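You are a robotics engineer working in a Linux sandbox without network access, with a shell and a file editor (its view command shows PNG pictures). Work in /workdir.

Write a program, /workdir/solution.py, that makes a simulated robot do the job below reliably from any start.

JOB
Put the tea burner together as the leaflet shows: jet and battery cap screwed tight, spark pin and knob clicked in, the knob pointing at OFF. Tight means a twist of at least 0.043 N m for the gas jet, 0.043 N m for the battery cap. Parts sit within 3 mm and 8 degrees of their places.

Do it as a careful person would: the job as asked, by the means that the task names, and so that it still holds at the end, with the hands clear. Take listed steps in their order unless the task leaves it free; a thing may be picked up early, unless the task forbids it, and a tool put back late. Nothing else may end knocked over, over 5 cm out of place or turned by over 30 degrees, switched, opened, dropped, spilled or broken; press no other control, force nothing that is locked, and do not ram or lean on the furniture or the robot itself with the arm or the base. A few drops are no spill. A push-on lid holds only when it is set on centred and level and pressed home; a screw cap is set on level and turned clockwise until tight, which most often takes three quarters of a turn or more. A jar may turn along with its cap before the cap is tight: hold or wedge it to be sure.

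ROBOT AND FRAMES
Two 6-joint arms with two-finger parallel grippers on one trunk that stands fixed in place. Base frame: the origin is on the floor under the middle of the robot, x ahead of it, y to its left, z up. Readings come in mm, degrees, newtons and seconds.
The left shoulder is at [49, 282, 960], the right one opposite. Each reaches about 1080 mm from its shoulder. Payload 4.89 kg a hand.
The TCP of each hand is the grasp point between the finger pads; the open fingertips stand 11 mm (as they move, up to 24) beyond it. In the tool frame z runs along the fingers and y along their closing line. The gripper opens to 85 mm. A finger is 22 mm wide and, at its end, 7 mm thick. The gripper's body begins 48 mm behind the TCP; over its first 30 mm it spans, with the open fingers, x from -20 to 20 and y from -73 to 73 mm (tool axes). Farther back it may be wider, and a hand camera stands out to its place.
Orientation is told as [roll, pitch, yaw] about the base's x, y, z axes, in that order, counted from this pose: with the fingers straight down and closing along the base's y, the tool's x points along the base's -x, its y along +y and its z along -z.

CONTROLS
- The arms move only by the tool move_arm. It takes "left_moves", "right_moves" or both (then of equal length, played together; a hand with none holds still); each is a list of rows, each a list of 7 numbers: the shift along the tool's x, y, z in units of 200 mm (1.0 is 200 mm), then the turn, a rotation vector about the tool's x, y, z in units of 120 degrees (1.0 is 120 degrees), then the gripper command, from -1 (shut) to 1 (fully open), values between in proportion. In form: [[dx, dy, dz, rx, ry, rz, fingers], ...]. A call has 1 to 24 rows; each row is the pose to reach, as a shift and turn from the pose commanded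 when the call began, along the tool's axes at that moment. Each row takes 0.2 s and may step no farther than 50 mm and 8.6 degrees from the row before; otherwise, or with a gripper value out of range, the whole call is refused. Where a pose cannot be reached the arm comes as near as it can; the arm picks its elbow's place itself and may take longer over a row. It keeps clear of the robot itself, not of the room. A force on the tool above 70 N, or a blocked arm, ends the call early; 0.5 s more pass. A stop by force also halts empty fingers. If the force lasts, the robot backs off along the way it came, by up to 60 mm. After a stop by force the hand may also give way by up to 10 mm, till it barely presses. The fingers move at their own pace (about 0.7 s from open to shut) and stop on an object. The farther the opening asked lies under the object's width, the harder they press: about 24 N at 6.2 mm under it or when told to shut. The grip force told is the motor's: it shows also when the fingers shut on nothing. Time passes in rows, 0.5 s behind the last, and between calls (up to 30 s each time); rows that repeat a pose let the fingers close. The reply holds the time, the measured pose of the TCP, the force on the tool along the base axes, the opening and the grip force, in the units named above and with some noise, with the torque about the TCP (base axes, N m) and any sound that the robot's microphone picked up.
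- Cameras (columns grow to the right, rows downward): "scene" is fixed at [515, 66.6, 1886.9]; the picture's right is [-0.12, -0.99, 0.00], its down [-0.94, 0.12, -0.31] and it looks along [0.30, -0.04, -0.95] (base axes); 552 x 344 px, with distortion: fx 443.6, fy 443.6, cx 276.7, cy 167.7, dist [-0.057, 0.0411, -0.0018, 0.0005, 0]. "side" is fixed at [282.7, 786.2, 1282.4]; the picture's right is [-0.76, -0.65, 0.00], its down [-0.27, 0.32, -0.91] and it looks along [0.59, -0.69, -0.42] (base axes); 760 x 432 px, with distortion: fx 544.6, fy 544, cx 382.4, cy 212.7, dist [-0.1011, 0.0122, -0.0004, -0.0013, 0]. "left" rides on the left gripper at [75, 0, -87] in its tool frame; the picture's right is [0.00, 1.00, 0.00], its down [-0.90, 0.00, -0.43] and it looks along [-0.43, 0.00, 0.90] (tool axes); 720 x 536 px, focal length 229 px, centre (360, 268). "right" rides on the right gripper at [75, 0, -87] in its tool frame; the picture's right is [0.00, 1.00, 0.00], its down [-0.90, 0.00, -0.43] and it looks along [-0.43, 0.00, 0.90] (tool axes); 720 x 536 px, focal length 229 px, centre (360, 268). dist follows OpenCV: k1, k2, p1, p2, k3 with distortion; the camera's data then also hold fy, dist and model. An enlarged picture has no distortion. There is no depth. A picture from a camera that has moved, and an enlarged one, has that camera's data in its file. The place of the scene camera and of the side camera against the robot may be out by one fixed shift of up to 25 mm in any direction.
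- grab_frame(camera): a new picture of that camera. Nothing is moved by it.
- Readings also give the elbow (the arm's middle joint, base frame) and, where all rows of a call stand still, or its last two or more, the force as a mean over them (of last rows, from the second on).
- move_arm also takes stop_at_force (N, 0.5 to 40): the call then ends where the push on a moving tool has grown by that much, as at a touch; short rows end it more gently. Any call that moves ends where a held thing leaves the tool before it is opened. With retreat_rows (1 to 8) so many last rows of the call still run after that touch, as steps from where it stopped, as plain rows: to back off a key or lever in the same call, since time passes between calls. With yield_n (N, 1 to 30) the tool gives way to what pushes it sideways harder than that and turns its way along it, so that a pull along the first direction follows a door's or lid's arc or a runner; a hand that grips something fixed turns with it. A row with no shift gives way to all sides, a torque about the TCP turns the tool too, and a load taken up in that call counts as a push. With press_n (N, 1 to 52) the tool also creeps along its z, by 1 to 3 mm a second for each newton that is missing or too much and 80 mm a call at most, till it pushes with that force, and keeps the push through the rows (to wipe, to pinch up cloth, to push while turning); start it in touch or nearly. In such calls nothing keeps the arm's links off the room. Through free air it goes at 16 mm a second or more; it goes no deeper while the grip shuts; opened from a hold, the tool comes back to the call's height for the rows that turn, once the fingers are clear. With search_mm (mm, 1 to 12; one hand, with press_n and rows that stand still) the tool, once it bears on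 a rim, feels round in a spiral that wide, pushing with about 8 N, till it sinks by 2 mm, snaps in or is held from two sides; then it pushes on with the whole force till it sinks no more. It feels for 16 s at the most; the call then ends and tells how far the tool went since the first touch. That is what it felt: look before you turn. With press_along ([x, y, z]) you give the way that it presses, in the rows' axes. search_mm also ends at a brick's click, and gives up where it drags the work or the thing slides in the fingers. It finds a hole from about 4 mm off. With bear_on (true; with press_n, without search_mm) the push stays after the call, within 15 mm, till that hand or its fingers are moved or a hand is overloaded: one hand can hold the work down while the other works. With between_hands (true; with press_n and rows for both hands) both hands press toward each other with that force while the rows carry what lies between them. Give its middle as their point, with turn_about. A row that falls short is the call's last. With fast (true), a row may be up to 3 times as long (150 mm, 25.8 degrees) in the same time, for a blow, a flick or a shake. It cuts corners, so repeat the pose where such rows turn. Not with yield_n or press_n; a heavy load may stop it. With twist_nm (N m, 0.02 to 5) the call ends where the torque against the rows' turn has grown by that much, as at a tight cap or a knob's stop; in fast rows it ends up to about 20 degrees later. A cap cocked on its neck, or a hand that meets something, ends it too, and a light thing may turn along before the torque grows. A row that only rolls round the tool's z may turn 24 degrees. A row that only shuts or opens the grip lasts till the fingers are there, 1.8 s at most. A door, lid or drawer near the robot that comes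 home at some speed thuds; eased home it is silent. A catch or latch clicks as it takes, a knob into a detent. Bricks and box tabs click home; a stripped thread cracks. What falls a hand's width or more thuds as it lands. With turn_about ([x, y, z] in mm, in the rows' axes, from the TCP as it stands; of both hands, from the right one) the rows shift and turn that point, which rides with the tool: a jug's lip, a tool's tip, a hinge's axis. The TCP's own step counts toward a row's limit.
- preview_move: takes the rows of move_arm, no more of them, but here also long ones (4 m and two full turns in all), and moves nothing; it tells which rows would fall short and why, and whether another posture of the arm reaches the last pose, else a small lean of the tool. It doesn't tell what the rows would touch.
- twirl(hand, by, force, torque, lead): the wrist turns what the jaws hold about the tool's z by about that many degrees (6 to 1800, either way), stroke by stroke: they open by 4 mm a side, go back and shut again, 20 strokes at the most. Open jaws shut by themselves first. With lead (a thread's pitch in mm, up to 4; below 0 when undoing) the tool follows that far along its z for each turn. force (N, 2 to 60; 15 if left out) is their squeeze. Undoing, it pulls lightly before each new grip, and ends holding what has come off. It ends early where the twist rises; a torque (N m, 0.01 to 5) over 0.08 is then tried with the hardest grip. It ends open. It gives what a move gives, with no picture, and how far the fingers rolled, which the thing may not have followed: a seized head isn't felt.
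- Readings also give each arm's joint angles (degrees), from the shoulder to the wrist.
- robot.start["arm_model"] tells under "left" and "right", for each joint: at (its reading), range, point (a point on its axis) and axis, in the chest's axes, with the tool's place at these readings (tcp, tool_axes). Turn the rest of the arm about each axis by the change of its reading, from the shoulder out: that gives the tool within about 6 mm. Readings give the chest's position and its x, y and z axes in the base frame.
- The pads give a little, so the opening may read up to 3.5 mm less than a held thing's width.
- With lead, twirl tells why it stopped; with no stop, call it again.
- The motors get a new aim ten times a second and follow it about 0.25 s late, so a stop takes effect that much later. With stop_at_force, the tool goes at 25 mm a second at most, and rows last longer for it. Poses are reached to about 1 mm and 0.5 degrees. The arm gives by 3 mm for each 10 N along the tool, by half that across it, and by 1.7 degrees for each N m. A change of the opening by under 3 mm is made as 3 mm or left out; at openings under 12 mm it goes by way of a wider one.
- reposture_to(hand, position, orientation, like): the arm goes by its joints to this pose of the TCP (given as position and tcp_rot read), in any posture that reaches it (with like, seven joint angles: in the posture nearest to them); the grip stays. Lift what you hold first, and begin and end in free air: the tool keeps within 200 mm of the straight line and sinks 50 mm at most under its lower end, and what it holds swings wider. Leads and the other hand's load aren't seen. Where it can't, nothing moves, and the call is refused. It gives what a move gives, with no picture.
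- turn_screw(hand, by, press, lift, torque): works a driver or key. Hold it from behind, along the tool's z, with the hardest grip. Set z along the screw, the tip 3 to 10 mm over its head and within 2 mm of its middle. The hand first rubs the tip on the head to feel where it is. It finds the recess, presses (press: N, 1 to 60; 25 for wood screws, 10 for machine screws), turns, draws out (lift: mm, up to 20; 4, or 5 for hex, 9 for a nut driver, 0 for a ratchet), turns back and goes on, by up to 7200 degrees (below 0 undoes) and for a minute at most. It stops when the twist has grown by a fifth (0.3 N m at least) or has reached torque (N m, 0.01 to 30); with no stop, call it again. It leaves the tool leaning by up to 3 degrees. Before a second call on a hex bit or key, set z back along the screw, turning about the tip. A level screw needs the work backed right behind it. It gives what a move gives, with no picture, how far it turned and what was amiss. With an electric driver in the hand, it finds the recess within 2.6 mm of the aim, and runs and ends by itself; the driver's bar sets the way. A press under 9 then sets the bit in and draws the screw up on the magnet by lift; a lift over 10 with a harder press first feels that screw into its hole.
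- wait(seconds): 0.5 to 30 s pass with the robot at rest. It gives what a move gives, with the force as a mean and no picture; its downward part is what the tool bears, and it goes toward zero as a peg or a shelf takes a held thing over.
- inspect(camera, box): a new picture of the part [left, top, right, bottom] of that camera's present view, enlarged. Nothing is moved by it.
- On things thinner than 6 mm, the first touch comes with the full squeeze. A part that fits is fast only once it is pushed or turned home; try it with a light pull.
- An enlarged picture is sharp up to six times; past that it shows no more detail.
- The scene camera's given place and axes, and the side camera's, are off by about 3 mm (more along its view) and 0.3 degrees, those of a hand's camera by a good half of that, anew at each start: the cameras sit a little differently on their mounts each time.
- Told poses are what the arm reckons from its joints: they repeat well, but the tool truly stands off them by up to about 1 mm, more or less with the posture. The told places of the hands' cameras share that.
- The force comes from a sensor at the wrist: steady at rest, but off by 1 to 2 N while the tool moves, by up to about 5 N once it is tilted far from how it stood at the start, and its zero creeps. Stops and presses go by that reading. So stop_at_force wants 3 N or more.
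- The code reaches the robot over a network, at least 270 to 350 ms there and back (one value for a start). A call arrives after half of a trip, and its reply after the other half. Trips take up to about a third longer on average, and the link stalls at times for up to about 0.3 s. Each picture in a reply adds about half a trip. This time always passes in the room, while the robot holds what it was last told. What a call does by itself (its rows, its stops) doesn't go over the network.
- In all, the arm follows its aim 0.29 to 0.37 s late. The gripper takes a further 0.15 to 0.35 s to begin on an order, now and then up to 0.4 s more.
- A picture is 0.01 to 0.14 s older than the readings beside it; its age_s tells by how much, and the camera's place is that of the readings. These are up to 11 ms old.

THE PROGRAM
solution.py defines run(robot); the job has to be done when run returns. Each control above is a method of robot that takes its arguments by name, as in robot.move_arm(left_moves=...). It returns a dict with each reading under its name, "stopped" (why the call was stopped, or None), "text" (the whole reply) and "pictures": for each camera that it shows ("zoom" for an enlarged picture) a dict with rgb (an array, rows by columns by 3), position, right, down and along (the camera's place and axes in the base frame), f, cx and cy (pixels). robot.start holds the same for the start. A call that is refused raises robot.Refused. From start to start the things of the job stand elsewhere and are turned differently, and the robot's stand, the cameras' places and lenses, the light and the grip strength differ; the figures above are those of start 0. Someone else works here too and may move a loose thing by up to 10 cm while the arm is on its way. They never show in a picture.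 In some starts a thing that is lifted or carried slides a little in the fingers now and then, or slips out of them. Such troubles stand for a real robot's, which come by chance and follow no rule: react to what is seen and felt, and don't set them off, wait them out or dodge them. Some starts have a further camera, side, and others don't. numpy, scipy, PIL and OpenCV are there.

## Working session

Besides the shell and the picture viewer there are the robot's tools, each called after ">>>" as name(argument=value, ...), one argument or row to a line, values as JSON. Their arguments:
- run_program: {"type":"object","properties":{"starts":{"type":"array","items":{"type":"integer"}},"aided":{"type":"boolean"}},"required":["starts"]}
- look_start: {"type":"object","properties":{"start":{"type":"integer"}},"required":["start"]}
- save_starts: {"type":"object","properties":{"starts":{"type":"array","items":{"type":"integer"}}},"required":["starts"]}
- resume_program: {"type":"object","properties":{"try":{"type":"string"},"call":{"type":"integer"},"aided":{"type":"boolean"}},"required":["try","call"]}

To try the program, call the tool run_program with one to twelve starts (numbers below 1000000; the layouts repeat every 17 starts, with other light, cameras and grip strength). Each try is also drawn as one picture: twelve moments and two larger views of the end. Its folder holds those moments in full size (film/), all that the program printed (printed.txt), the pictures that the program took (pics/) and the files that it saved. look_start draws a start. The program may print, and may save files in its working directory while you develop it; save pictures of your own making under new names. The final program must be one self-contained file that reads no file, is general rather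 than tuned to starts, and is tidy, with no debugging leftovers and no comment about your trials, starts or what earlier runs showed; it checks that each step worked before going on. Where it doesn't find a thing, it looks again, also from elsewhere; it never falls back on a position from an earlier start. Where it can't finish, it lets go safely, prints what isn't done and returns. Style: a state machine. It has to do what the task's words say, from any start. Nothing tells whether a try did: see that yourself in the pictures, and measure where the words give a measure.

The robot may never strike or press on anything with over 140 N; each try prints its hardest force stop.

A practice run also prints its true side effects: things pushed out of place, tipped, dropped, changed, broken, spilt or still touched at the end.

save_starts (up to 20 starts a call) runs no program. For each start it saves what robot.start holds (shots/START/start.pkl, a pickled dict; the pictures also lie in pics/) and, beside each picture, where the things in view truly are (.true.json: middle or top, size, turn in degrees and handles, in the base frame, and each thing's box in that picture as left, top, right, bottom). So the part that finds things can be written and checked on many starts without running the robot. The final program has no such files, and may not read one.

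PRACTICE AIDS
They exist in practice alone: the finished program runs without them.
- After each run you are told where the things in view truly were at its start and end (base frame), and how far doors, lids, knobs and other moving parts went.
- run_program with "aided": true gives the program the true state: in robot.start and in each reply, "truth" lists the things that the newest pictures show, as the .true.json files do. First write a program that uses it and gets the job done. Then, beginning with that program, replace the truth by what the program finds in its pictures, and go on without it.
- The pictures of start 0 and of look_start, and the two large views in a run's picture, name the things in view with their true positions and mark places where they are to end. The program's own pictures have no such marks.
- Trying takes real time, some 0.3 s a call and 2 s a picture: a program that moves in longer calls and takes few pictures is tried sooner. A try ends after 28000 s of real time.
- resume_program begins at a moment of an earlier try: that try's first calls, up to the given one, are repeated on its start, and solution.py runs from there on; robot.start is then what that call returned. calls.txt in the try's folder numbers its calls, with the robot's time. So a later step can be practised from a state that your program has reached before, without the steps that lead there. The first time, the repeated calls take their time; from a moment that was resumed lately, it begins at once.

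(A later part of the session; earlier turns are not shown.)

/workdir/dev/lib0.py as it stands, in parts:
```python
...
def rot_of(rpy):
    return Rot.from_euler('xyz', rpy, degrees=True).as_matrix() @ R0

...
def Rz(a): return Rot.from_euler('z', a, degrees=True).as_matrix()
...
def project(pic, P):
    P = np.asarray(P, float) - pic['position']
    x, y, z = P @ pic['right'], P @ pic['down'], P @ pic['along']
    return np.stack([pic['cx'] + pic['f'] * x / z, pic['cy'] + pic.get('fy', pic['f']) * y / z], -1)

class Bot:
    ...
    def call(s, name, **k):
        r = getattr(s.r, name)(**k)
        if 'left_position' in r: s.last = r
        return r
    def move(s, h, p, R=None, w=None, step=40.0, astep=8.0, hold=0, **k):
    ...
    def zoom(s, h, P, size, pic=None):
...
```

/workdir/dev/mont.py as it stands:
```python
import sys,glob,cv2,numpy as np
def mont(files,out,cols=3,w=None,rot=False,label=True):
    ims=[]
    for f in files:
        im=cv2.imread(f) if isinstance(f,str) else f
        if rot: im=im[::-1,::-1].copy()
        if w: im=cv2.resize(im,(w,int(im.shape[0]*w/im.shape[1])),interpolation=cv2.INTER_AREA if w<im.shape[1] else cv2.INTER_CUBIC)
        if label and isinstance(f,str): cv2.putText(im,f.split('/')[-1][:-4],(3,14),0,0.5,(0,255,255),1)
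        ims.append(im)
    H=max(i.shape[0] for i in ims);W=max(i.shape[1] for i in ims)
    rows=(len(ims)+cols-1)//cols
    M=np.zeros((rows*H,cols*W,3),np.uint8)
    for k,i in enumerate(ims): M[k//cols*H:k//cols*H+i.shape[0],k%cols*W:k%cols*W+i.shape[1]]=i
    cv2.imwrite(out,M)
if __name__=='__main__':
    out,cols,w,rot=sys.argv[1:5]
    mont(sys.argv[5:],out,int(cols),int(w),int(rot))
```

View /tmp/a.png

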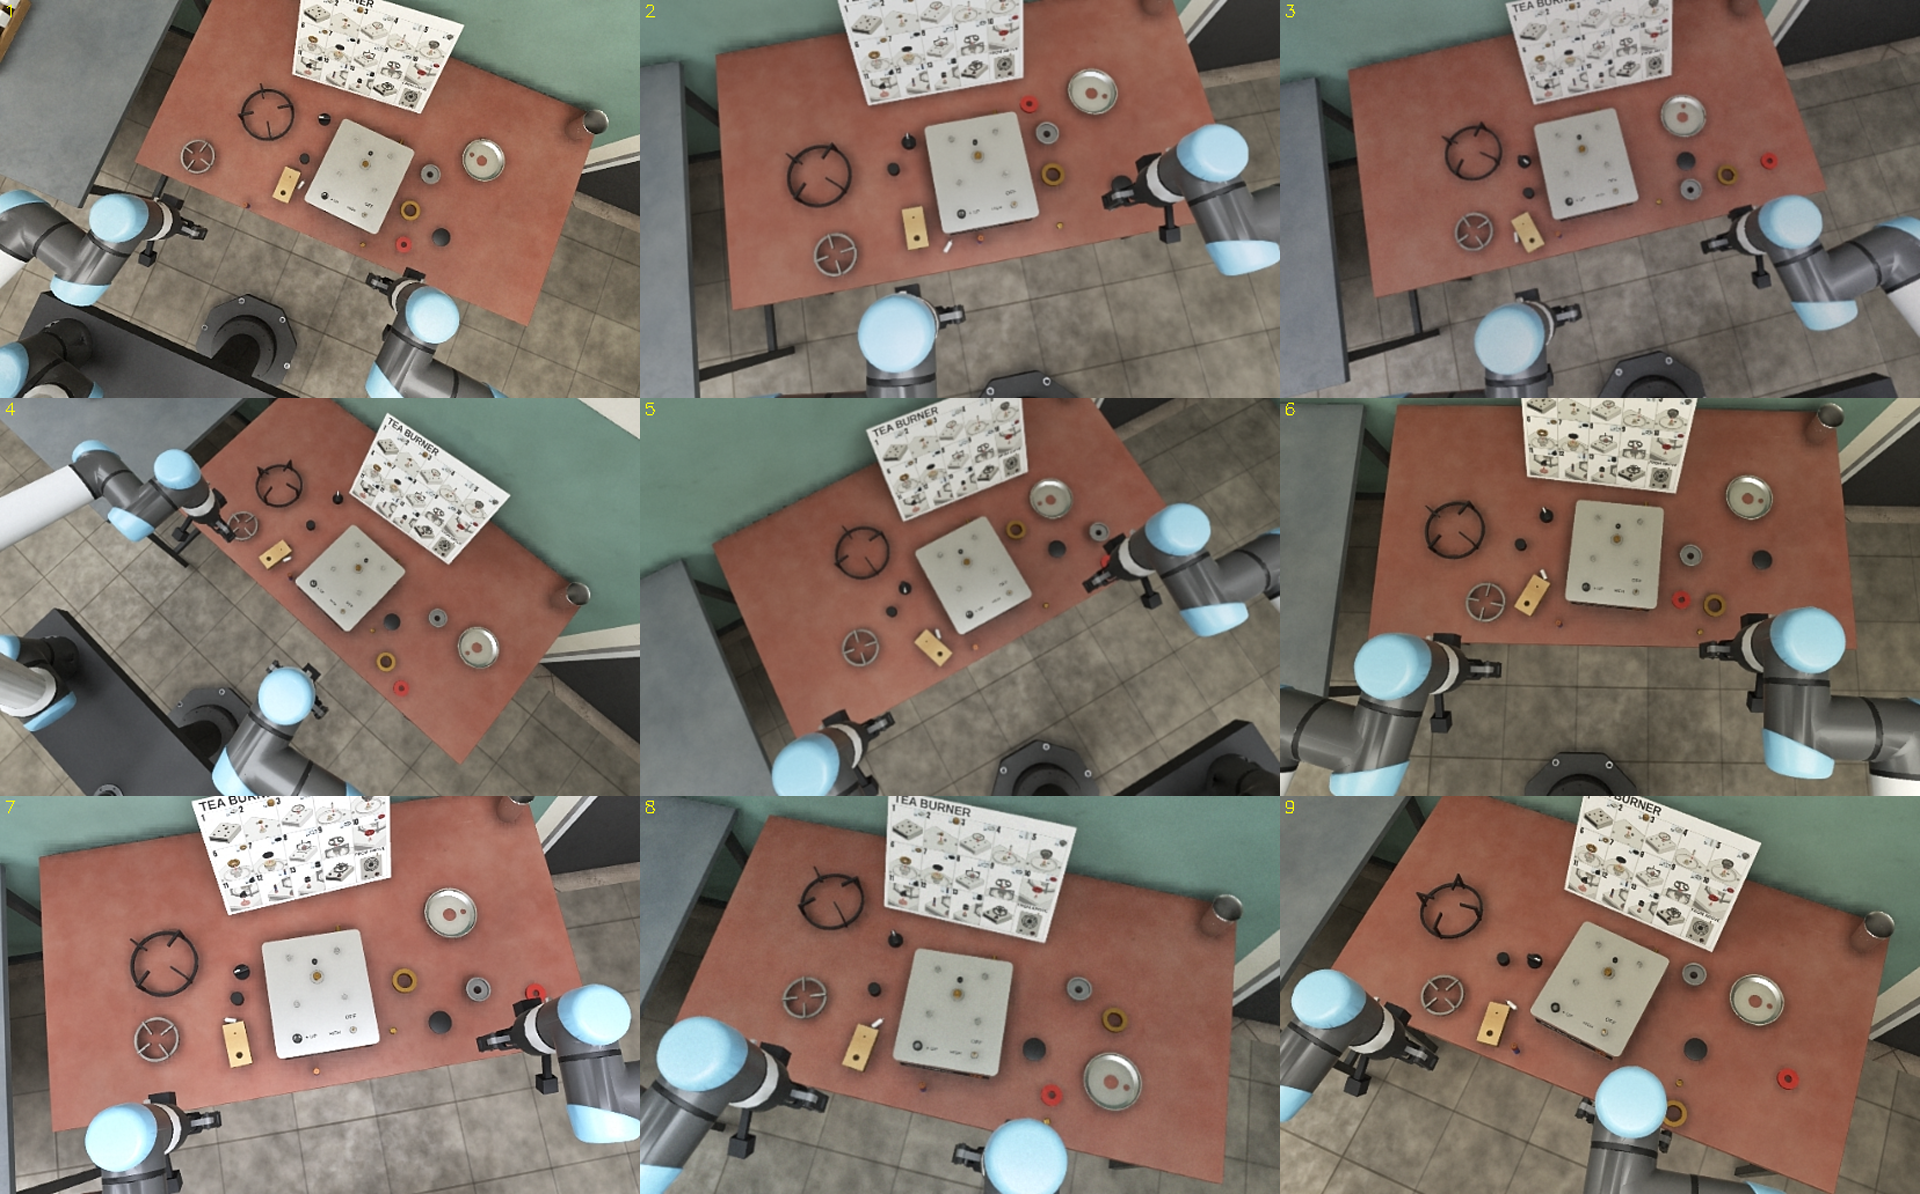

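View /tmp/b.png

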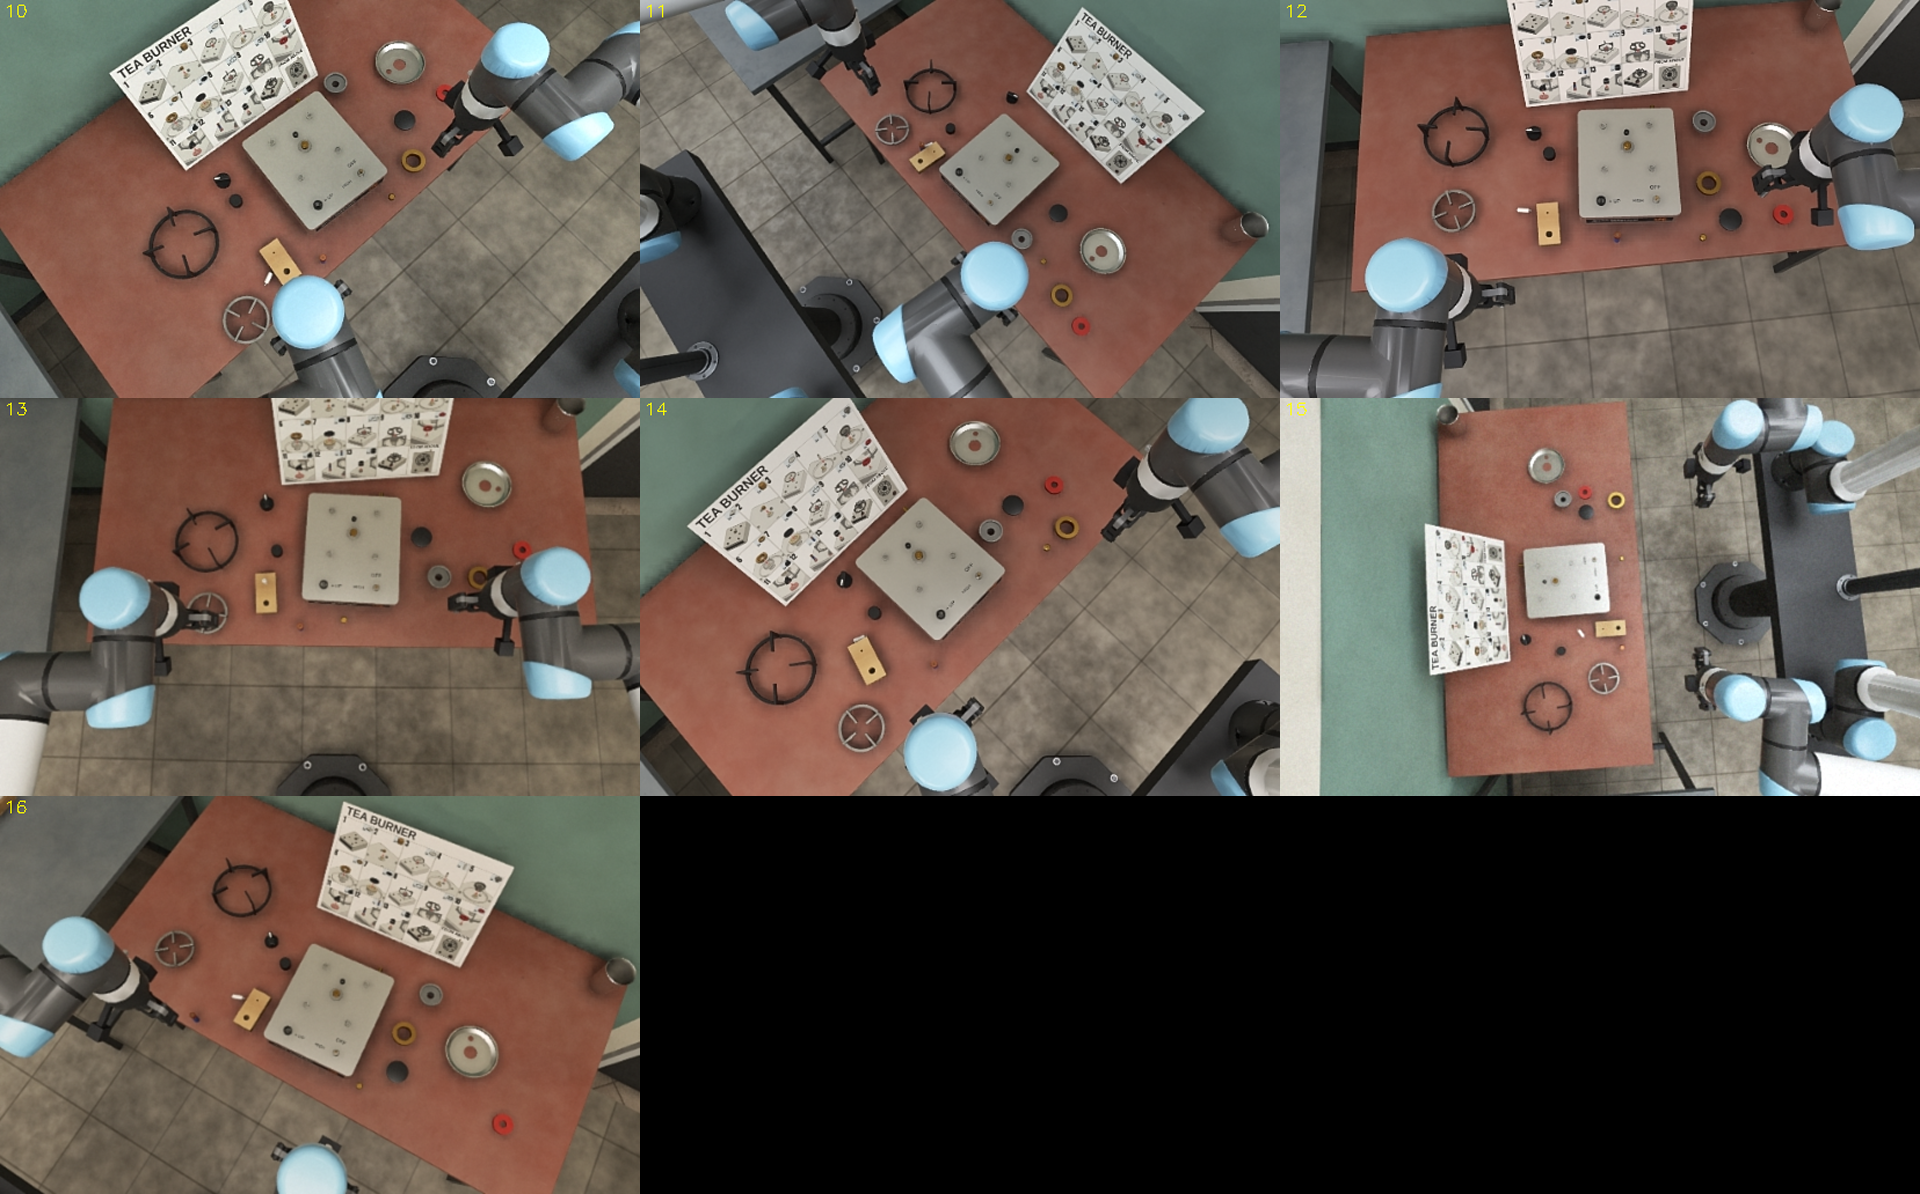

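```bash
cd /workdir; for i in 016 022 028 054; do cat runs/004_start0/pics/${i}_zoom.json; echo; done; cat runs/004_start0/pics/096_left.json; cat runs/004_start0/calls.txt | head -30; ls runs/004_start0/pics | head -30
```

```text
{"position": [819.3, -374.8, 946.9], "right": [-0.0007, 1.0, 0.0023], "down": [0.9014, -0.0004, 0.4331], "along": [0.4331, 0.0025, -0.9013], "f": 661.4, "cx": 361.4, "cy": 454.5, "age_s": 0.033}
{"position": [873.4, -199.4, 951.6], "right": [0.0003, 1.0, 0.001], "down": [0.9012, -0.0007, 0.4335], "along": [0.4335, 0.0008, -0.9012], "f": 1361.1, "cx": 0.0, "cy": 333.5, "age_s": 0.042}
{"position": [737.6, -181.5, 951.4], "right": [-0.0003, 1.0, 0.0036], "down": [0.9003, -0.0013, 0.4353], "along": [0.4353, 0.0034, -0.9003], "f": 1361.1, "cx": 11.9, "cy": 357.3, "age_s": 0.04}
{"position": [885.6, 400.2, 966.8], "right": [0.0012, 1.0, 0.0003], "down": [0.9025, -0.0012, 0.4307], "along": [0.4307, -0.0003, -0.9025], "f": 658.8, "cx": 362.9, "cy": 115.4, "age_s": 0.041}
{"position": [815.7, 49.8, 995.0], "right": [0.0026, 1.0, 0.0021], "down": [0.8638, -0.0033, 0.5039], "along": [0.5039, 0.0005, -0.8638], "f": 228.7, "cx": 360.0, "cy": 268.0, "age_s": 0.054}1 2.2 s move_arm
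2 4.4 s move_arm
3 4.7 s inspect
4 5.1 s inspect
5 5.6 s inspect
6 6.1 s inspect
7 6.5 s inspect
8 7.0 s inspect
9 7.4 s inspect
10 7.9 s inspect
11 8.3 s inspect
12 10.7 s move_arm
13 13.4 s move_arm
14 13.8 s inspect
15 15.6 s move_arm
16 15.9 s inspect
17 17.8 s move_arm
18 20.4 s move_arm
19 20.7 s inspect
20 22.8 s move_arm
21 23.1 s inspect
22 25.0 s move_arm
23 26.2 s move_arm
24 26.6 s inspect
25 28.5 s move_arm
26 28.8 s inspect
27 30.7 s move_arm
28 32.7 s move_arm
29 33.0 s inspect
30 35.0 s move_arm
000_left.json
000_left.png
000_right.json
000_right.png
000_scene.json
000_scene.png
000_side.json
000_side.png
003_zoom.json
003_zoom.png
004_zoom.json
004_zoom.png
006_zoom.json
006_zoom.png
007_zoom.json
007_zoom.png
008_zoom.json
008_zoom.png
009_zoom.json
009_zoom.png
010_zoom.json
010_zoom.png
011_zoom.json
011_zoom.png
012_zoom.json
012_zoom.png
016_zoom.json
016_zoom.png
018_zoom.json
018_zoom.png
```

>>> save_starts(
  starts=[17,18,19,20,21,22,23,24,25,26,27,28,29,30,31,32,33,34,45,47],
)

```text
shots/17: start.pkl, pics/000_scene.true.json, pics/000_right.true.json, pics/000_left.true.json, pics/000_side.true.json
shots/18: start.pkl, pics/000_scene.true.json, pics/000_right.true.json, pics/000_left.true.json, pics/000_side.true.json
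shots/19: start.pkl, pics/000_scene.true.json, pics/000_right.true.json, pics/000_left.true.json, pics/000_side.true.json
shots/20: start.pkl, pics/000_scene.true.json, pics/000_right.true.json, pics/000_left.true.json, pics/000_side.true.json
shots/21: start.pkl, pics/000_scene.true.json, pics/000_right.true.json, pics/000_left.true.json, pics/000_side.true.json
shots/22: start.pkl, pics/000_scene.true.json, pics/000_right.true.json, pics/000_left.true.json, pics/000_side.true.json
shots/23: start.pkl, pics/000_scene.true.json, pics/000_right.true.json, pics/000_left.true.json, pics/000_side.true.json
shots/24: start.pkl, pics/000_scene.true.json, pics/000_right.true.json, pics/000_left.true.json, pics/000_side.true.json
shots/25: start.pkl, pics/000_scene.true.json, pics/000_right.true.json, pics/000_left.true.json, pics/000_side.true.json
shots/26: start.pkl, pics/000_scene.true.json, pics/000_right.true.json, pics/000_left.true.json, pics/000_side.true.json
shots/27: start.pkl, pics/000_scene.true.json, pics/000_right.true.json, pics/000_left.true.json, pics/000_side.true.json
shots/28: start.pkl, pics/000_scene.true.json, pics/000_right.true.json, pics/000_left.true.json, pics/000_side.true.json
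shots/29: start.pkl, pics/000_scene.true.json, pics/000_right.true.json, pics/000_left.true.json, pics/000_side.true.json
shots/30: start.pkl, pics/000_scene.true.json, pics/000_right.true.json, pics/000_left.true.json, pics/000_side.true.json
shots/31: start.pkl, pics/000_scene.true.json, pics/000_right.true.json, pics/000_left.true.json, pics/000_side.true.json
shots/32: start.pkl, pics/000_scene.true.json, pics/000_right.true.json, pics/000_left.true.json, pics/000_side.true.json
shots/33: start.pkl, pics/000_scene.true.json, pics/000_right.true.json, pics/000_left.true.json, pics/000_side.true.json
shots/34: start.pkl, pics/000_scene.true.json, pics/000_right.true.json, pics/000_left.true.json, pics/000_side.true.json
shots/45: start.pkl, pics/000_scene.true.json, pics/000_right.true.json, pics/000_left.true.json, pics/000_side.true.json
shots/47: start.pkl, pics/000_scene.true.json, pics/000_right.true.json, pics/000_left.true.json, pics/000_side.true.json
```

```bash
cd /workdir; cat > summ.py <<'E'
import json,pickle,numpy as np,os
def truth(s):
    T={}
    for c in ['scene','side','left','right']:
        try:
            for t in json.load(open(f'/workdir/shots/{s}/pics/000_{c}.true.json'))['things']: T[t['name']]=t
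        except Exception as e: pass
    return T
if __name__=='__main__':
  for s in sorted(map(int,os.listdir('shots')),key=lambda s:(s%17,s)):
    st=pickle.load(open(f'shots/{s}/start.pkl','rb'))
    T=truth(s)
    f=lambda n:(T[n]['centre'],T[n]['yaw'],T[n]['tilt']) if n in T else None
    print(s%17,s,len(st['pictures']),st['pictures']['scene']['rgb'].shape[:2],st['pictures']['left']['rgb'].shape[:2],st['pictures']['left']['f'],f('tea burner body'),f('spark pin'),f('parts block'),f('battery')[0])
E
python3 summ.py
```

```text
0 0 4 (344, 552) (536, 720) 228.7 ([888.0, 50.0, 785.0], -90.0, 0) ([754.0, 219.0, 745.0], 161.0, 90) ([743.0, 254.0, 751.0], -101.0, 0) [700.0, 120.0, 765.0]
0 17 4 (344, 552) (536, 720) 228.7 ([888.0, 50.0, 785.0], -90.0, 0) ([754.0, 219.0, 745.0], 161.0, 90) ([743.0, 254.0, 751.0], -101.0, 0) [700.0, 120.0, 765.0]
0 34 4 (344, 552) (536, 720) 228.7 ([888.0, 50.0, 785.0], -90.0, 0) ([754.0, 219.0, 745.0], 161.0, 90) ([743.0, 254.0, 751.0], -101.0, 0) [700.0, 120.0, 765.0]
1 1 4 (344, 552) (536, 720) 228.7 ([840.0, -161.0, 785.0], -93.0, 0) ([743.0, -8.0, 745.0], 166.0, 90) ([725.0, 30.0, 751.0], -90.0, 0) [622.0, 115.0, 765.0]
1 18 4 (344, 552) (536, 720) 228.7 ([840.0, -161.0, 785.0], -93.0, 0) ([743.0, -8.0, 745.0], 166.0, 90) ([725.0, 30.0, 751.0], -90.0, 0) [622.0, 115.0, 765.0]
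2 2 4 (344, 552) (536, 720) 228.7 ([838.0, 50.0, 785.0], -90.0, 0) ([667.0, 160.0, 745.0], 138.0, 90) ([725.0, 230.0, 751.0], -90.0, 0) [667.0, 80.0, 765.0]
2 19 4 (344, 552) (536, 720) 228.7 ([838.0, 50.0, 785.0], -90.0, 0) ([667.0, 160.0, 745.0], 138.0, 90) ([725.0, 230.0, 751.0], -90.0, 0) [667.0, 80.0, 765.0]
3 3 4 (344, 552) (536, 720) 228.7 ([892.0, 58.0, 785.0], -90.0, 0) ([733.0, 288.0, 745.0], 174.0, 90) ([737.0, 253.0, 751.0], -74.0, 0) [710.0, 172.0, 765.0]
3 20 4 (344, 552) (536, 720) 228.7 ([892.0, 58.0, 785.0], -90.0, 0) ([733.0, 288.0, 745.0], 174.0, 90) ([737.0, 253.0, 751.0], -74.0, 0) [710.0, 172.0, 765.0]
4 4 4 (344, 552) (536, 720) 228.7 ([876.0, -74.0, 785.0], -92.0, 0) ([784.0, 131.0, 745.0], -113.0, 90) ([767.0, 167.0, 751.0], -99.0, 0) [744.0, 77.0, 765.0]
4 21 4 (344, 552) (536, 720) 228.7 ([876.0, -74.0, 785.0], -92.0, 0) ([784.0, 131.0, 745.0], -113.0, 90) ([767.0, 167.0, 751.0], -99.0, 0) [744.0, 77.0, 765.0]
5 5 4 (344, 552) (536, 720) 228.7 ([888.0, -100.0, 785.0], -90.0, 0) ([780.0, 66.0, 745.0], -101.0, 90) ([751.0, 95.0, 751.0], -71.0, 0) [693.0, -7.0, 765.0]
5 22 4 (344, 552) (536, 720) 228.7 ([888.0, -100.0, 785.0], -90.0, 0) ([780.0, 66.0, 745.0], -101.0, 90) ([751.0, 95.0, 751.0], -71.0, 0) [693.0, -7.0, 765.0]
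6 6 4 (344, 552) (536, 720) 228.7 ([854.0, -104.0, 785.0], -95.0, 0) ([797.0, 87.0, 745.0], -156.0, 90) ([737.0, 113.0, 751.0], -119.0, 0) [661.0, 39.0, 765.0]
6 23 4 (344, 552) (536, 720) 228.7 ([854.0, -104.0, 785.0], -95.0, 0) ([797.0, 87.0, 745.0], -156.0, 90) ([737.0, 113.0, 751.0], -119.0, 0) [661.0, 39.0, 765.0]
7 7 4 (344, 552) (536, 720) 228.7 ([882.0, -7.0, 785.0], -91.0, 0) ([850.0, 208.0, 745.0], -107.0, 90) ([789.0, 199.0, 751.0], -86.0, 0) [695.0, 29.0, 765.0]
7 24 4 (344, 552) (536, 720) 228.7 ([882.0, -7.0, 785.0], -91.0, 0) ([850.0, 208.0, 745.0], -107.0, 90) ([789.0, 199.0, 751.0], -86.0, 0) [695.0, 29.0, 765.0]
8 8 4 (344, 552) (536, 720) 228.7 ([855.0, -52.0, 785.0], -86.0, 0) ([788.0, 123.0, 745.0], 142.0, 90) ([720.0, 140.0, 751.0], -94.0, 0) [663.0, -22.0, 765.0]
8 25 4 (344, 552) (536, 720) 228.7 ([855.0, -52.0, 785.0], -86.0, 0) ([788.0, 123.0, 745.0], 142.0, 90) ([720.0, 140.0, 751.0], -94.0, 0) [663.0, -22.0, 765.0]
9 9 4 (344, 552) (536, 720) 228.7 ([862.0, -16.0, 785.0], -96.0, 0) ([747.0, 176.0, 745.0], -108.0, 90) ([685.0, 193.0, 751.0], -83.0, 0) [648.0, 117.0, 765.0]
9 26 4 (344, 552) (536, 720) 228.7 ([862.0, -16.0, 785.0], -96.0, 0) ([747.0, 176.0, 745.0], -108.0, 90) ([685.0, 193.0, 751.0], -83.0, 0) [648.0, 117.0, 765.0]
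10 10 4 (344, 552) (536, 720) 228.7 ([841.0, -125.0, 785.0], -93.0, 0) ([694.0, 134.0, 745.0], 23.0, 90) ([702.0, 91.0, 751.0], -96.0, 0) [642.0, 13.0, 765.0]
10 27 4 (344, 552) (536, 720) 228.7 ([841.0, -125.0, 785.0], -93.0, 0) ([694.0, 134.0, 745.0], 23.0, 90) ([702.0, 91.0, 751.0], -96.0, 0) [642.0, 13.0, 765.0]
11 11 4 (344, 552) (536, 720) 228.7 ([845.0, -99.0, 785.0], -87.0, 0) ([737.0, 111.0, 745.0], 75.0, 90) ([705.0, 78.0, 751.0], -93.0, 0) [712.0, 110.0, 765.0]
11 28 4 (344, 552) (536, 720) 228.7 ([845.0, -99.0, 785.0], -87.0, 0) ([737.0, 111.0, 745.0], 75.0, 90) ([705.0, 78.0, 751.0], -93.0, 0) [712.0, 110.0, 765.0]
11 45 4 (344, 552) (536, 720) 228.7 ([845.0, -99.0, 785.0], -87.0, 0) ([737.0, 111.0, 745.0], 75.0, 90) ([705.0, 78.0, 751.0], -93.0, 0) [712.0, 110.0, 765.0]
12 12 4 (344, 552) (536, 720) 228.7 ([857.0, -69.0, 785.0], -94.0, 0) ([768.0, 189.0, 745.0], 81.0, 90) ([725.0, 130.0, 751.0], -90.0, 0) [676.0, -27.0, 765.0]
12 29 4 (344, 552) (536, 720) 228.7 ([857.0, -69.0, 785.0], -94.0, 0) ([768.0, 189.0, 745.0], 81.0, 90) ([725.0, 130.0, 751.0], -90.0, 0) [676.0, -27.0, 765.0]
13 13 4 (344, 552) (536, 720) 228.7 ([858.0, -20.0, 785.0], -93.0, 0) ([765.0, 195.0, 774.0], -86.0, 0) ([740.0, 193.0, 751.0], -86.0, 0) [654.0, 105.0, 765.0]
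13 30 4 (344, 552) (536, 720) 228.7 ([858.0, -20.0, 785.0], -93.0, 0) ([765.0, 195.0, 774.0], -86.0, 0) ([740.0, 193.0, 751.0], -86.0, 0) [654.0, 105.0, 765.0]
13 47 4 (344, 552) (536, 720) 228.7 ([858.0, -20.0, 785.0], -93.0, 0) ([765.0, 195.0, 774.0], -86.0, 0) ([740.0, 193.0, 751.0], -86.0, 0) [654.0, 105.0, 765.0]
14 14 4 (344, 552) (536, 720) 228.7 ([859.0, -174.0, 785.0], -89.0, 0) ([852.0, 57.0, 745.0], 158.0, 90) ([799.0, 79.0, 751.0], -106.0, 0) [681.0, -25.0, 765.0]
14 31 4 (344, 552) (536, 720) 228.7 ([859.0, -174.0, 785.0], -89.0, 0) ([852.0, 57.0, 745.0], 158.0, 90) ([799.0, 79.0, 751.0], -106.0, 0) [681.0, -25.0, 765.0]
15 15 4 (344, 552) (536, 720) 228.7 ([874.0, -88.0, 785.0], -89.0, 0) ([828.0, 90.0, 745.0], 123.0, 90) ([725.0, 80.0, 751.0], -90.0, 0) [692.0, 146.0, 765.0]
15 32 4 (344, 552) (536, 720) 228.7 ([874.0, -88.0, 785.0], -89.0, 0) ([828.0, 90.0, 745.0], 123.0, 90) ([725.0, 80.0, 751.0], -90.0, 0) [692.0, 146.0, 765.0]
16 16 4 (344, 552) (536, 720) 228.7 ([875.0, -45.0, 785.0], -86.0, 0) ([788.0, 184.0, 745.0], 109.0, 90) ([775.0, 130.0, 751.0], -90.0, 0) [685.0, 244.0, 765.0]
16 33 4 (344, 552) (536, 720) 228.7 ([875.0, -45.0, 785.0], -86.0, 0) ([788.0, 184.0, 745.0], 109.0, 90) ([775.0, 130.0, 751.0], -90.0, 0) [685.0, 244.0, 765.0]
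```

```bash
cd /workdir/dev; cat > e3.py <<'E'
def run(robot):
    b = Bot(robot)
    T = {t['name']: t for t in robot.start['truth']}
    c = np.array(T['tea burner body']['centre'])
    h = 'right'
    def at(p, rpy, P, sz):
        r = b.move(h, p, rot_of(rpy), hold=2)
        print(r[h + '_position'], r[h + '_tcp_rot'], r[h + '_joint angles'], r['stopped'], r['text'].split('\n')[-4:])
        b.call('grab_frame', camera=h)
        for q in P: b.zoom(h, [c[0] + q[0], c[1] + q[1], 815], sz)
    at([c[0], c[1], 920], [0, 0, 0], [], 0)
    at([c[0] + 10, c[1], 900], [0, 0, 0], [(40, 0), (-100, -70), (-100, 70), (-30, -55)], 70)
    at([c[0] - 70, c[1] - 65, 870], [0, 0, 0], [(-105, -65)], 40)
    at([c[0] - 150, c[1] - 65, 860], [0, -25, 0], [(-105, -65)], 40)
    at([c[0] - 105, c[1] - 75, 860], [0, 0, 80], [(-105, -65)], 40)
    at([c[0] - 70, c[1] + 70, 870], [0, 0, 0], [(-105, 70)], 40)
    at([c[0] - 150, c[1] + 70, 860], [0, -25, 0], [(-105, 70)], 40)
    at([c[0] - 20, c[1], 860], [0, -25, 0], [(25, 0), (65, 0), (-30, -55)], 40)
    at([c[0] + 25, c[1] - 10, 860], [0, 0, 80], [(25, 0), (65, 0)], 40)
    at([c[0] + 25, c[1], 920], [0, 0, 80], [(25, 0)], 150)
E
cat lib0.py e3.py > ../solution.py
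```

```text
(no output)
```

>>> run_program(
  starts=[1],
  aided=true,
)

```text
start 1: the program ran to its end; ended at 37 s after 35 calls; force stops 0; side effects: none; picture: runs/006_start1/film.png
truly, at the start (base frame, mm): tea burner body middle [840.0, -161.0, 785.0], turned -93.0 degrees; drip ring middle [1028.0, -494.0, 748.0], turned -9.0 degrees; burner cup middle [919.0, -356.0, 756.0], turned -68.0 degrees; flame ring middle [797.0, -341.0, 748.0], turned -90.0 degrees; burner cap middle [759.0, -459.0, 746.0], turned -45.0 degrees; pan support middle [904.0, 171.0, 772.0], turned 169.0 degrees; tea pan trivet middle [701.0, 317.0, 750.0], turned 77.0 degrees; knob collar middle [695.0, -362.0, 744.0], turned 54.0 degrees; battery middle [622.0, 115.0, 765.0], turned -143.0 degrees; gas jet middle [648.0, -249.0, 746.0], turned 60.0 degrees; spark pin middle [743.0, -8.0, 745.0], turned 166.0 degrees; gas knob middle [960.0, 5.0, 753.0], turned 20.0 degrees; battery cap middle [820.0, 12.0, 752.0], turned -97.0 degrees; parts block middle [725.0, 30.0, 751.0], turned -90.0 degrees
truly, at the end (base frame, mm): tea burner body middle [840.0, -161.0, 785.0], turned -93.0 degrees; drip ring middle [1028.0, -494.0, 748.0], turned -9.0 degrees; burner cup middle [919.0, -356.0, 756.0], turned -68.0 degrees; flame ring middle [797.0, -341.0, 748.0], turned -90.0 degrees; burner cap middle [759.0, -459.0, 746.0], turned -45.0 degrees; pan support middle [904.0, 171.0, 772.0], turned 169.0 degrees; tea pan trivet middle [701.0, 317.0, 750.0], turned 77.0 degrees; knob collar middle [695.0, -362.0, 744.0], turned 54.0 degrees; battery middle [622.0, 115.0, 765.0], turned -143.0 degrees; gas jet middle [648.0, -249.0, 746.0], turned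 60.0 degrees; spark pin middle [743.0, -8.0, 745.0], turned 166.0 degrees; gas knob middle [960.0, 5.0, 753.0], turned 20.0 degrees; battery cap middle [820.0, 12.0, 752.0], turned -97.0 degrees; parts block middle [725.0, 30.0, 751.0], turned -90.0 degrees; leaflet middle [1170.0, -46.0, 873.0], turned -85.0 degrees
0, -0.1, 960.0]', 'chest axes: [[1.0, 0.0, 0.0], [0.0, 1.0, 0.0], [0.0, 0.0, 1.0]]']
[770.2, -226.1, 870.2] [0.0, -0.1, 0.0] [4.8, 39.9, 0.0, 76.5, 116.4, 90.0, 4.8] None ['right_elbow: [330.8, -390.0, 1286.0]', "right joints allow a turn about the tool's z of: [170.0, -180.0]", 'chest position: [0.0, -0.1, 960.0]', 'chest axes: [[1.0, 0.0, 0.0], [0.0, 1.0, 0.0], [0.0, 0.0, 1.0]]']
[689.9, -225.3, 860.1] [-0.2, -24.9, 0.2] [6.5, 28.1, 0.0, 111.2, 164.1, 92.9, 5.8] None ['right_elbow: [258.1, -390.0, 1335.3]', "right joints allow a turn about the tool's z of: [170.0, -180.0]", 'chest position: [0.0, -0.1, 960.0]', 'chest axes: [[1.0, 0.0, 0.0], [0.0, 1.0, 0.0], [0.0, 0.0, 1.0]]']
[734.8, -235.6, 860.4] [0.3, -0.1, 80.1] [4.2, 36.1, 0.0, 84.6, 120.5, 89.8, -76.0] None ['right_elbow: [309.0, -395.0, 1303.0]', "right joints allow a turn about the tool's z of: [250.0, -100.0]", 'chest position: [0.0, -0.1, 960.0]', 'chest axes: [[1.0, 0.0, 0.0], [0.0, 1.0, 0.0], [0.0, 0.0, 1.0]]']
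[770.3, -90.9, 870.7] [0.0, 0.0, 0.0] [15.0, 46.0, 0.0, 65.3, 111.4, 90.0, 15.0] None ['right_elbow: [354.2, -334.0, 1254.8]', "right joints allow a turn about the tool's z of: [160.0, -190.0]", 'chest position: [0.0, -0.1, 960.0]', 'chest axes: [[1.0, 0.0, 0.0], [0.0, 1.0, 0.0], [0.0, 0.0, 1.0]]']
[690.2, -90.9, 859.9] [0.1, -25.0, 0.0] [19.5, 33.7, 0.0, 100.7, 158.2, 98.0, 17.8] None ['right_elbow: [279.9, -335.2, 1313.9]', "right joints allow a turn about the tool's z of: [150.0, -190.0]", 'chest position: [0.0, -0.1, 960.0]', 'chest axes: [[1.0, 0.0, 0.0], [0.0, 1.0, 0.0], [0.0, 0.0, 1.0]]']
[820.0, -161.3, 860.0] [0.1, -24.9, 0.0] [10.5, 42.8, 0.0, 83.9, 151.3, 94.3, 9.5] None ['right_elbow: [342.9, -361.2, 1271.9]', "right joints allow a turn about the tool's z of: [160.0, -180.0]", 'chest position: [0.0, -0.1, 960.0]', 'chest axes: [[1.0, 0.0, 0.0], [0.0, 1.0, 0.0], [0.0, 0.0, 1.0]]']
[864.5, -170.5, 860.2] [-0.1, 0.1, 80.0] [8.1, 55.8, 0.0, 48.5, 104.4, 90.1, -71.9] None ['right_elbow: [407.0, -364.0, 1199.1]', "right joints allow a turn about the tool's z of: [240.0, -100.0]", 'chest position: [0.0, -0.1, 960.0]', 'chest axes: [[1.0, 0.0, 0.0], [0.0, 1.0, 0.0], [0.0, 0.0, 1.0]]']
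[864.9, -161.2, 920.0] [0.0, 0.0, 80.0] [8.7, 54.3, 0.0, 42.3, 96.7, 90.0, -71.2] None ['right_elbow: [400.1, -361.0, 1207.8]', "right joints allow a turn about the tool's z of: [240.0, -100.0]", 'chest position: [0.0, -0.1, 960.0]', 'chest axes: [[1.0, 0.0, 0.0], [0.0, 1.0, 0.0], [0.0, 0.0, 1.0]]']
```

```bash
cd /workdir/runs/*_start1/pics; ls *.png | tr '\n' ' '; python3 /workdir/dev/mont.py /tmp/a.png 4 480 1 *zoom.png
```

```text
000_left.png 000_right.png 000_scene.png 000_side.png 002_right.png 005_right.png 006_zoom.png 007_zoom.png 008_zoom.png 009_zoom.png 011_right.png 012_zoom.png 015_right.png 016_zoom.png 018_right.png 019_zoom.png 022_right.png 023_zoom.png 026_right.png 027_zoom.png 029_right.png 030_zoom.png 031_zoom.png 032_zoom.png 035_right.png 036_zoom.png 037_zoom.png 039_right.png 040_zoom.png 
```

View /tmp/a.png

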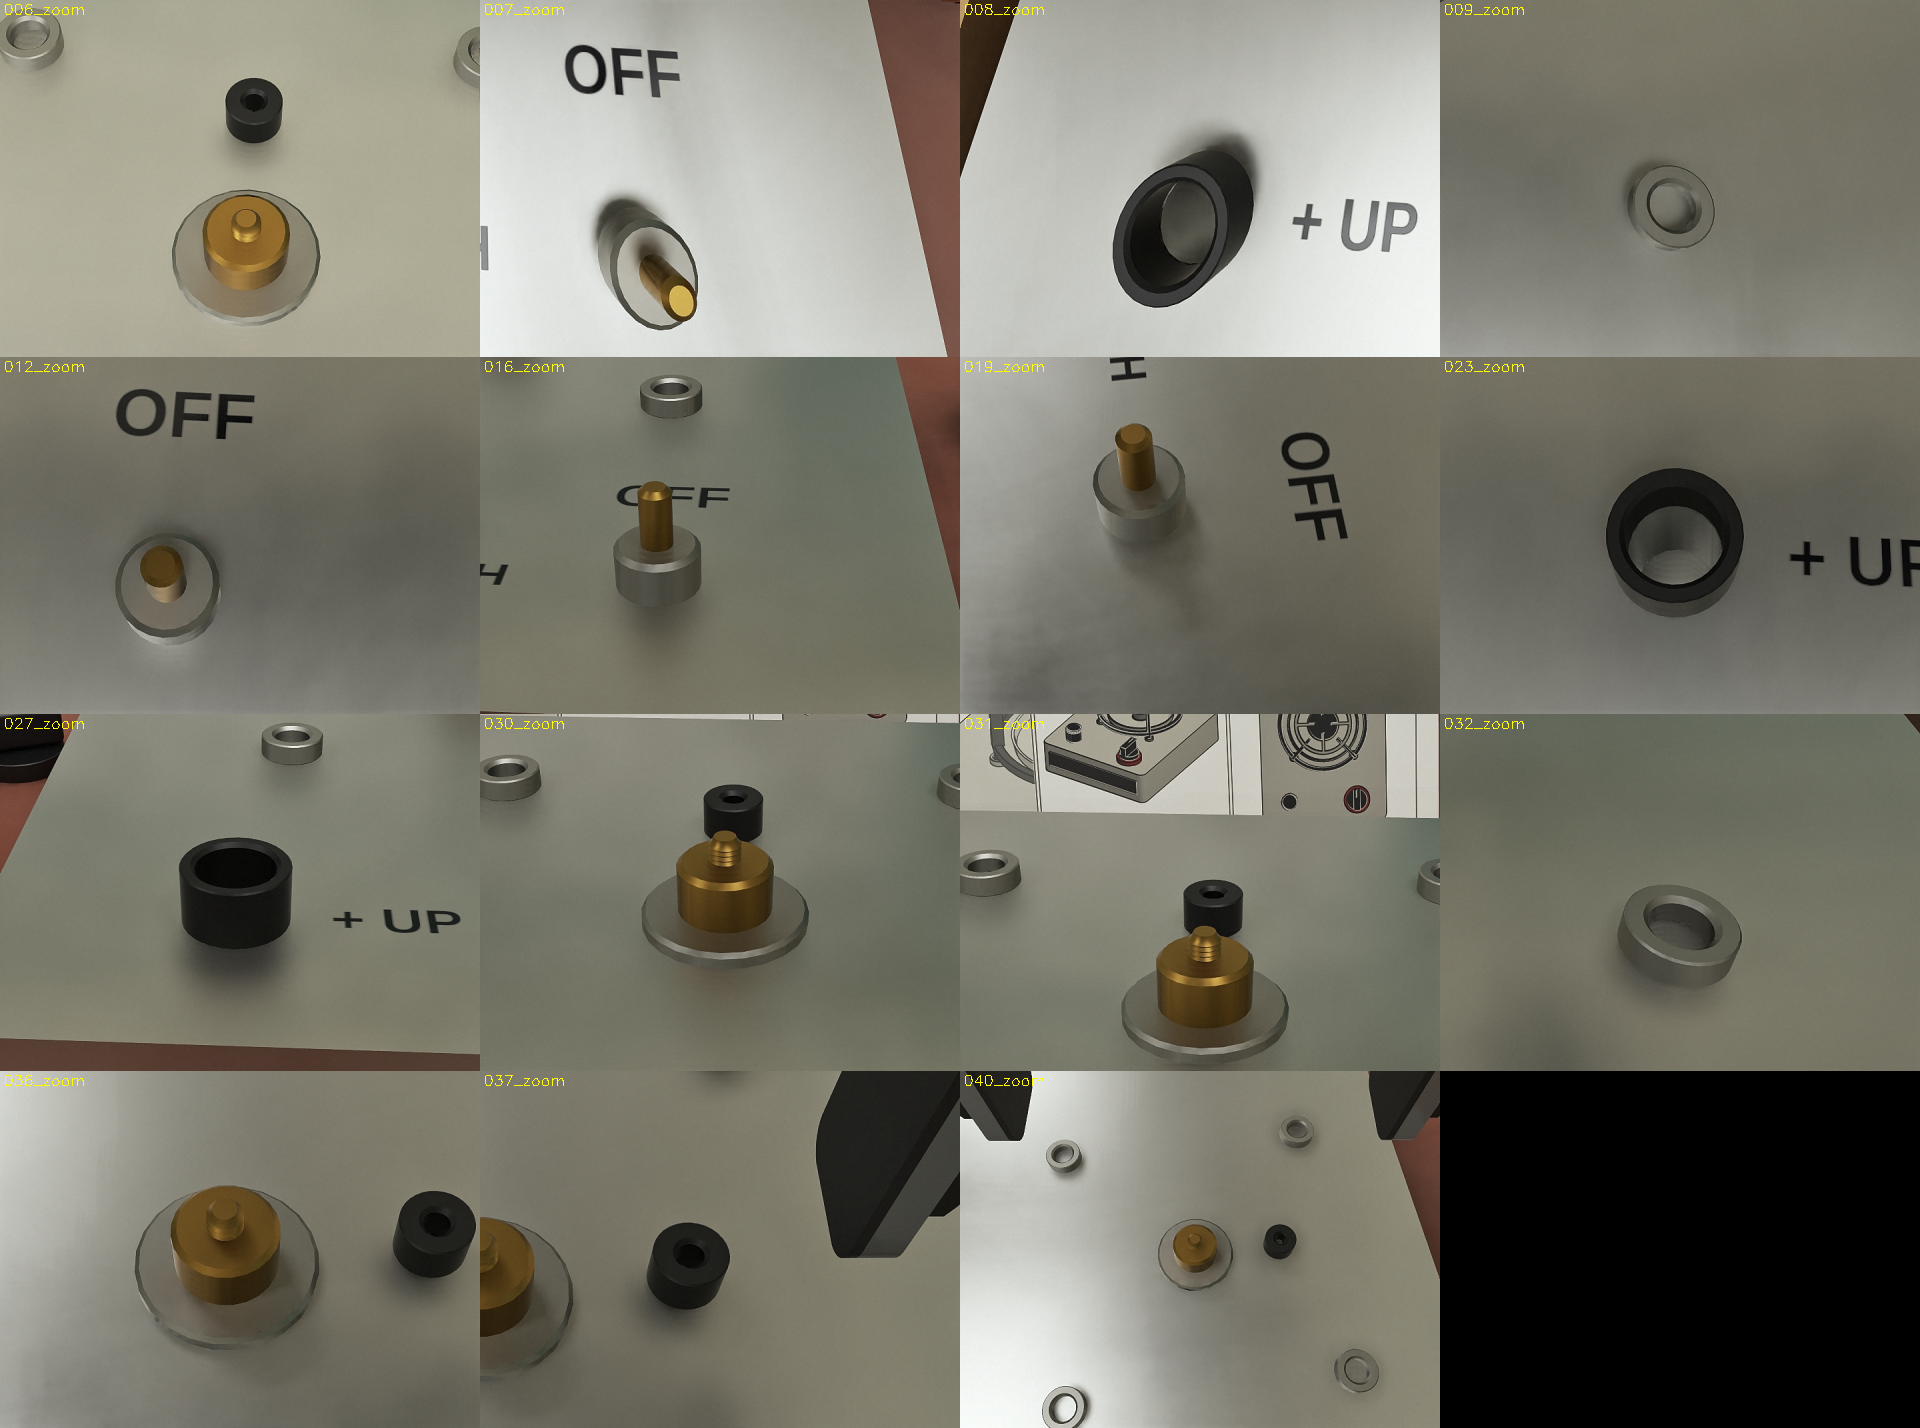

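```bash
cd /workdir/dev; cat > meas.py <<'E'
import json,cv2,numpy as np,glob,sys
from lib0 import *
from mont import mont
def load(f):
    f=f[:-4] if f.endswith('.png') else f
    d=json.load(open(f+'.json'))
    for k in ('position','right','down','along'): d[k]=np.array(d[k],float)
    d['rgb']=cv2.imread(f+'.png')[...,::-1].copy(); d['name']=f.split('/')[-1]
    return d
def ray(pic,u,v):
    d=pic['along']+pic['right']*(u-pic['cx'])/pic['f']+pic['down']*(v-pic['cy'])/pic['f']
    return d/np.linalg.norm(d)
def hit(pic,u,v,z):
    d=ray(pic,u,v); return pic['position']+d*(z-pic['position'][2])/d[2]
def tri(obs):
    A=np.zeros((3,3));b=np.zeros(3)
    for pic,u,v in obs:
        d=ray(pic,u,v);M=np.eye(3)-np.outer(d,d);A+=M;b+=M@pic['position']
    X=np.linalg.solve(A,b)
    return X,[np.round(np.linalg.norm(np.cross(ray(p,u,v),X-p['position'])),2) for p,u,v in obs]
def mpx(pic,u,v,ox,oy,w=480):
    s=720/w
    return pic,719-(u-ox)*s,535-(v-oy)*s
def side_rect(pic,c,rr,zz,scale=20,az=None):
    """unproject on the vertical plane through c that faces the camera"""
    d=np.array(c[:2])-pic['position'][:2]; d/=np.linalg.norm(d)
    e=np.array([d[1],-d[0],0]) if az is None else np.array([np.cos(np.radians(az)),np.sin(np.radians(az)),0])
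    a=np.arange(-rr,rr,1/scale); z=np.arange(zz[1],zz[0],-1/scale)
    A,Z=np.meshgrid(a,z)
    P=np.array([c[0],c[1],0])+A[...,None]*e+Z[...,None]*np.array([0,0,1.])
    uv=project(pic,P).astype(np.float32)
    return cv2.remap(pic['rgb'],uv[...,0],uv[...,1],cv2.INTER_CUBIC)
def top_rect(pic,c,z,half,scale,yaw=0,grid=10):
    a=np.arange(half,-half,-1/scale)
    Y,X=np.meshgrid(a,a)
    P=np.stack([X,Y,0*X],-1)@Rz(yaw).T+[c[0],c[1],z]
    uv=project(pic,P).astype(np.float32)
    im=cv2.remap(pic['rgb'],uv[...,0],uv[...,1],cv2.INTER_CUBIC)[...,::-1].copy()
    if grid:
      for g in np.arange(-int(half/grid)*grid,half+.1,grid):
        k=int(round((half-g)*scale))
        if 0<=k<im.shape[0]:
            im[k,::4]=(0,255,0);im[::4,k]=(0,255,0)
            cv2.putText(im,'%g'%g,(0,k),0,.35,(0,255,255));cv2.putText(im,'%g'%g,(k,10),0,.35,(0,255,255))
    return im
E
cat > m1.py <<'E'
from meas import *
L=lambda n:load('/workdir/runs/006_start1/pics/%s'%n)
z=lambda n:L('%03d_zoom'%n)
print('stud top',tri([mpx(z(6),246,218,0,0),mpx(z(30),725,836,480,714),mpx(z(36),225,1209,0,1071),mpx(z(40),1195,1238,960,1071)]))
print('pin socket',tri([mpx(z(6),254,100,0,0),mpx(z(30),734,798,480,714),mpx(z(36),436,1221,0,1071),mpx(z(37),690,1251,480,1071),mpx(z(40),1280,1238,960,1071)]))
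print('stem top',tri([mpx(z(7),681,301,480,0),mpx(z(12),161,563,0,357),mpx(z(16),655,488,480,357),mpx(z(19),1133,434,960,357)]))
print('stem boss',tri([mpx(z(7),656,277,480,0),mpx(z(12),167,585,0,357),mpx(z(16),657,546,480,357),mpx(z(19),1139,479,960,357)]))
print('tube',tri([mpx(z(8),1171,235,960,0),mpx(z(23),1675,535,1440,357),mpx(z(27),235,864,0,714)]))
print('foot fr',tri([mpx(z(9),1672,206,1440,0),mpx(z(32),1680,921,1440,714),mpx(z(16),671,387,480,357),mpx(z(40),1356,1369,960,1071)]))
print('OFF',tri([mpx(z(7),622,72,480,0),mpx(z(12),184,413,0,357),mpx(z(16),672,496,480,357),mpx(z(19),1312,487,960,357)]))
E
python3 m1.py
```

```text
stud top (array([ 861.23626544, -161.93526002,  828.02316994]), [np.float64(0.69), np.float64(0.14), np.float64(0.36), np.float64(0.52)])
pin socket (array([ 896.92502913, -163.95231305,  818.38561566]), [np.float64(0.64), np.float64(0.54), np.float64(0.38), np.float64(0.63), np.float64(0.36)])
stem top (array([ 724.35032101, -214.89185505,  830.45344459]), [np.float64(0.5), np.float64(0.18), np.float64(0.42), np.float64(0.81)])
stem boss (array([ 724.11293489, -214.9948743 ,  818.62351092]), [np.float64(0.62), np.float64(0.47), np.float64(0.36), np.float64(1.1)])
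tube (array([730.71016392, -90.09740957, 822.42912245]), [np.float64(0.37), np.float64(0.13), np.float64(0.31)])
foot fr (array([ 849.60805493, -221.43030435,  797.35060787]), [np.float64(43.83), np.float64(24.0), np.float64(9.43), np.float64(66.11)])
OFF (array([ 755.53600792, -216.46665535,  810.98585063]), [np.float64(0.51), np.float64(0.22), np.float64(0.28), np.float64(0.71)])
```

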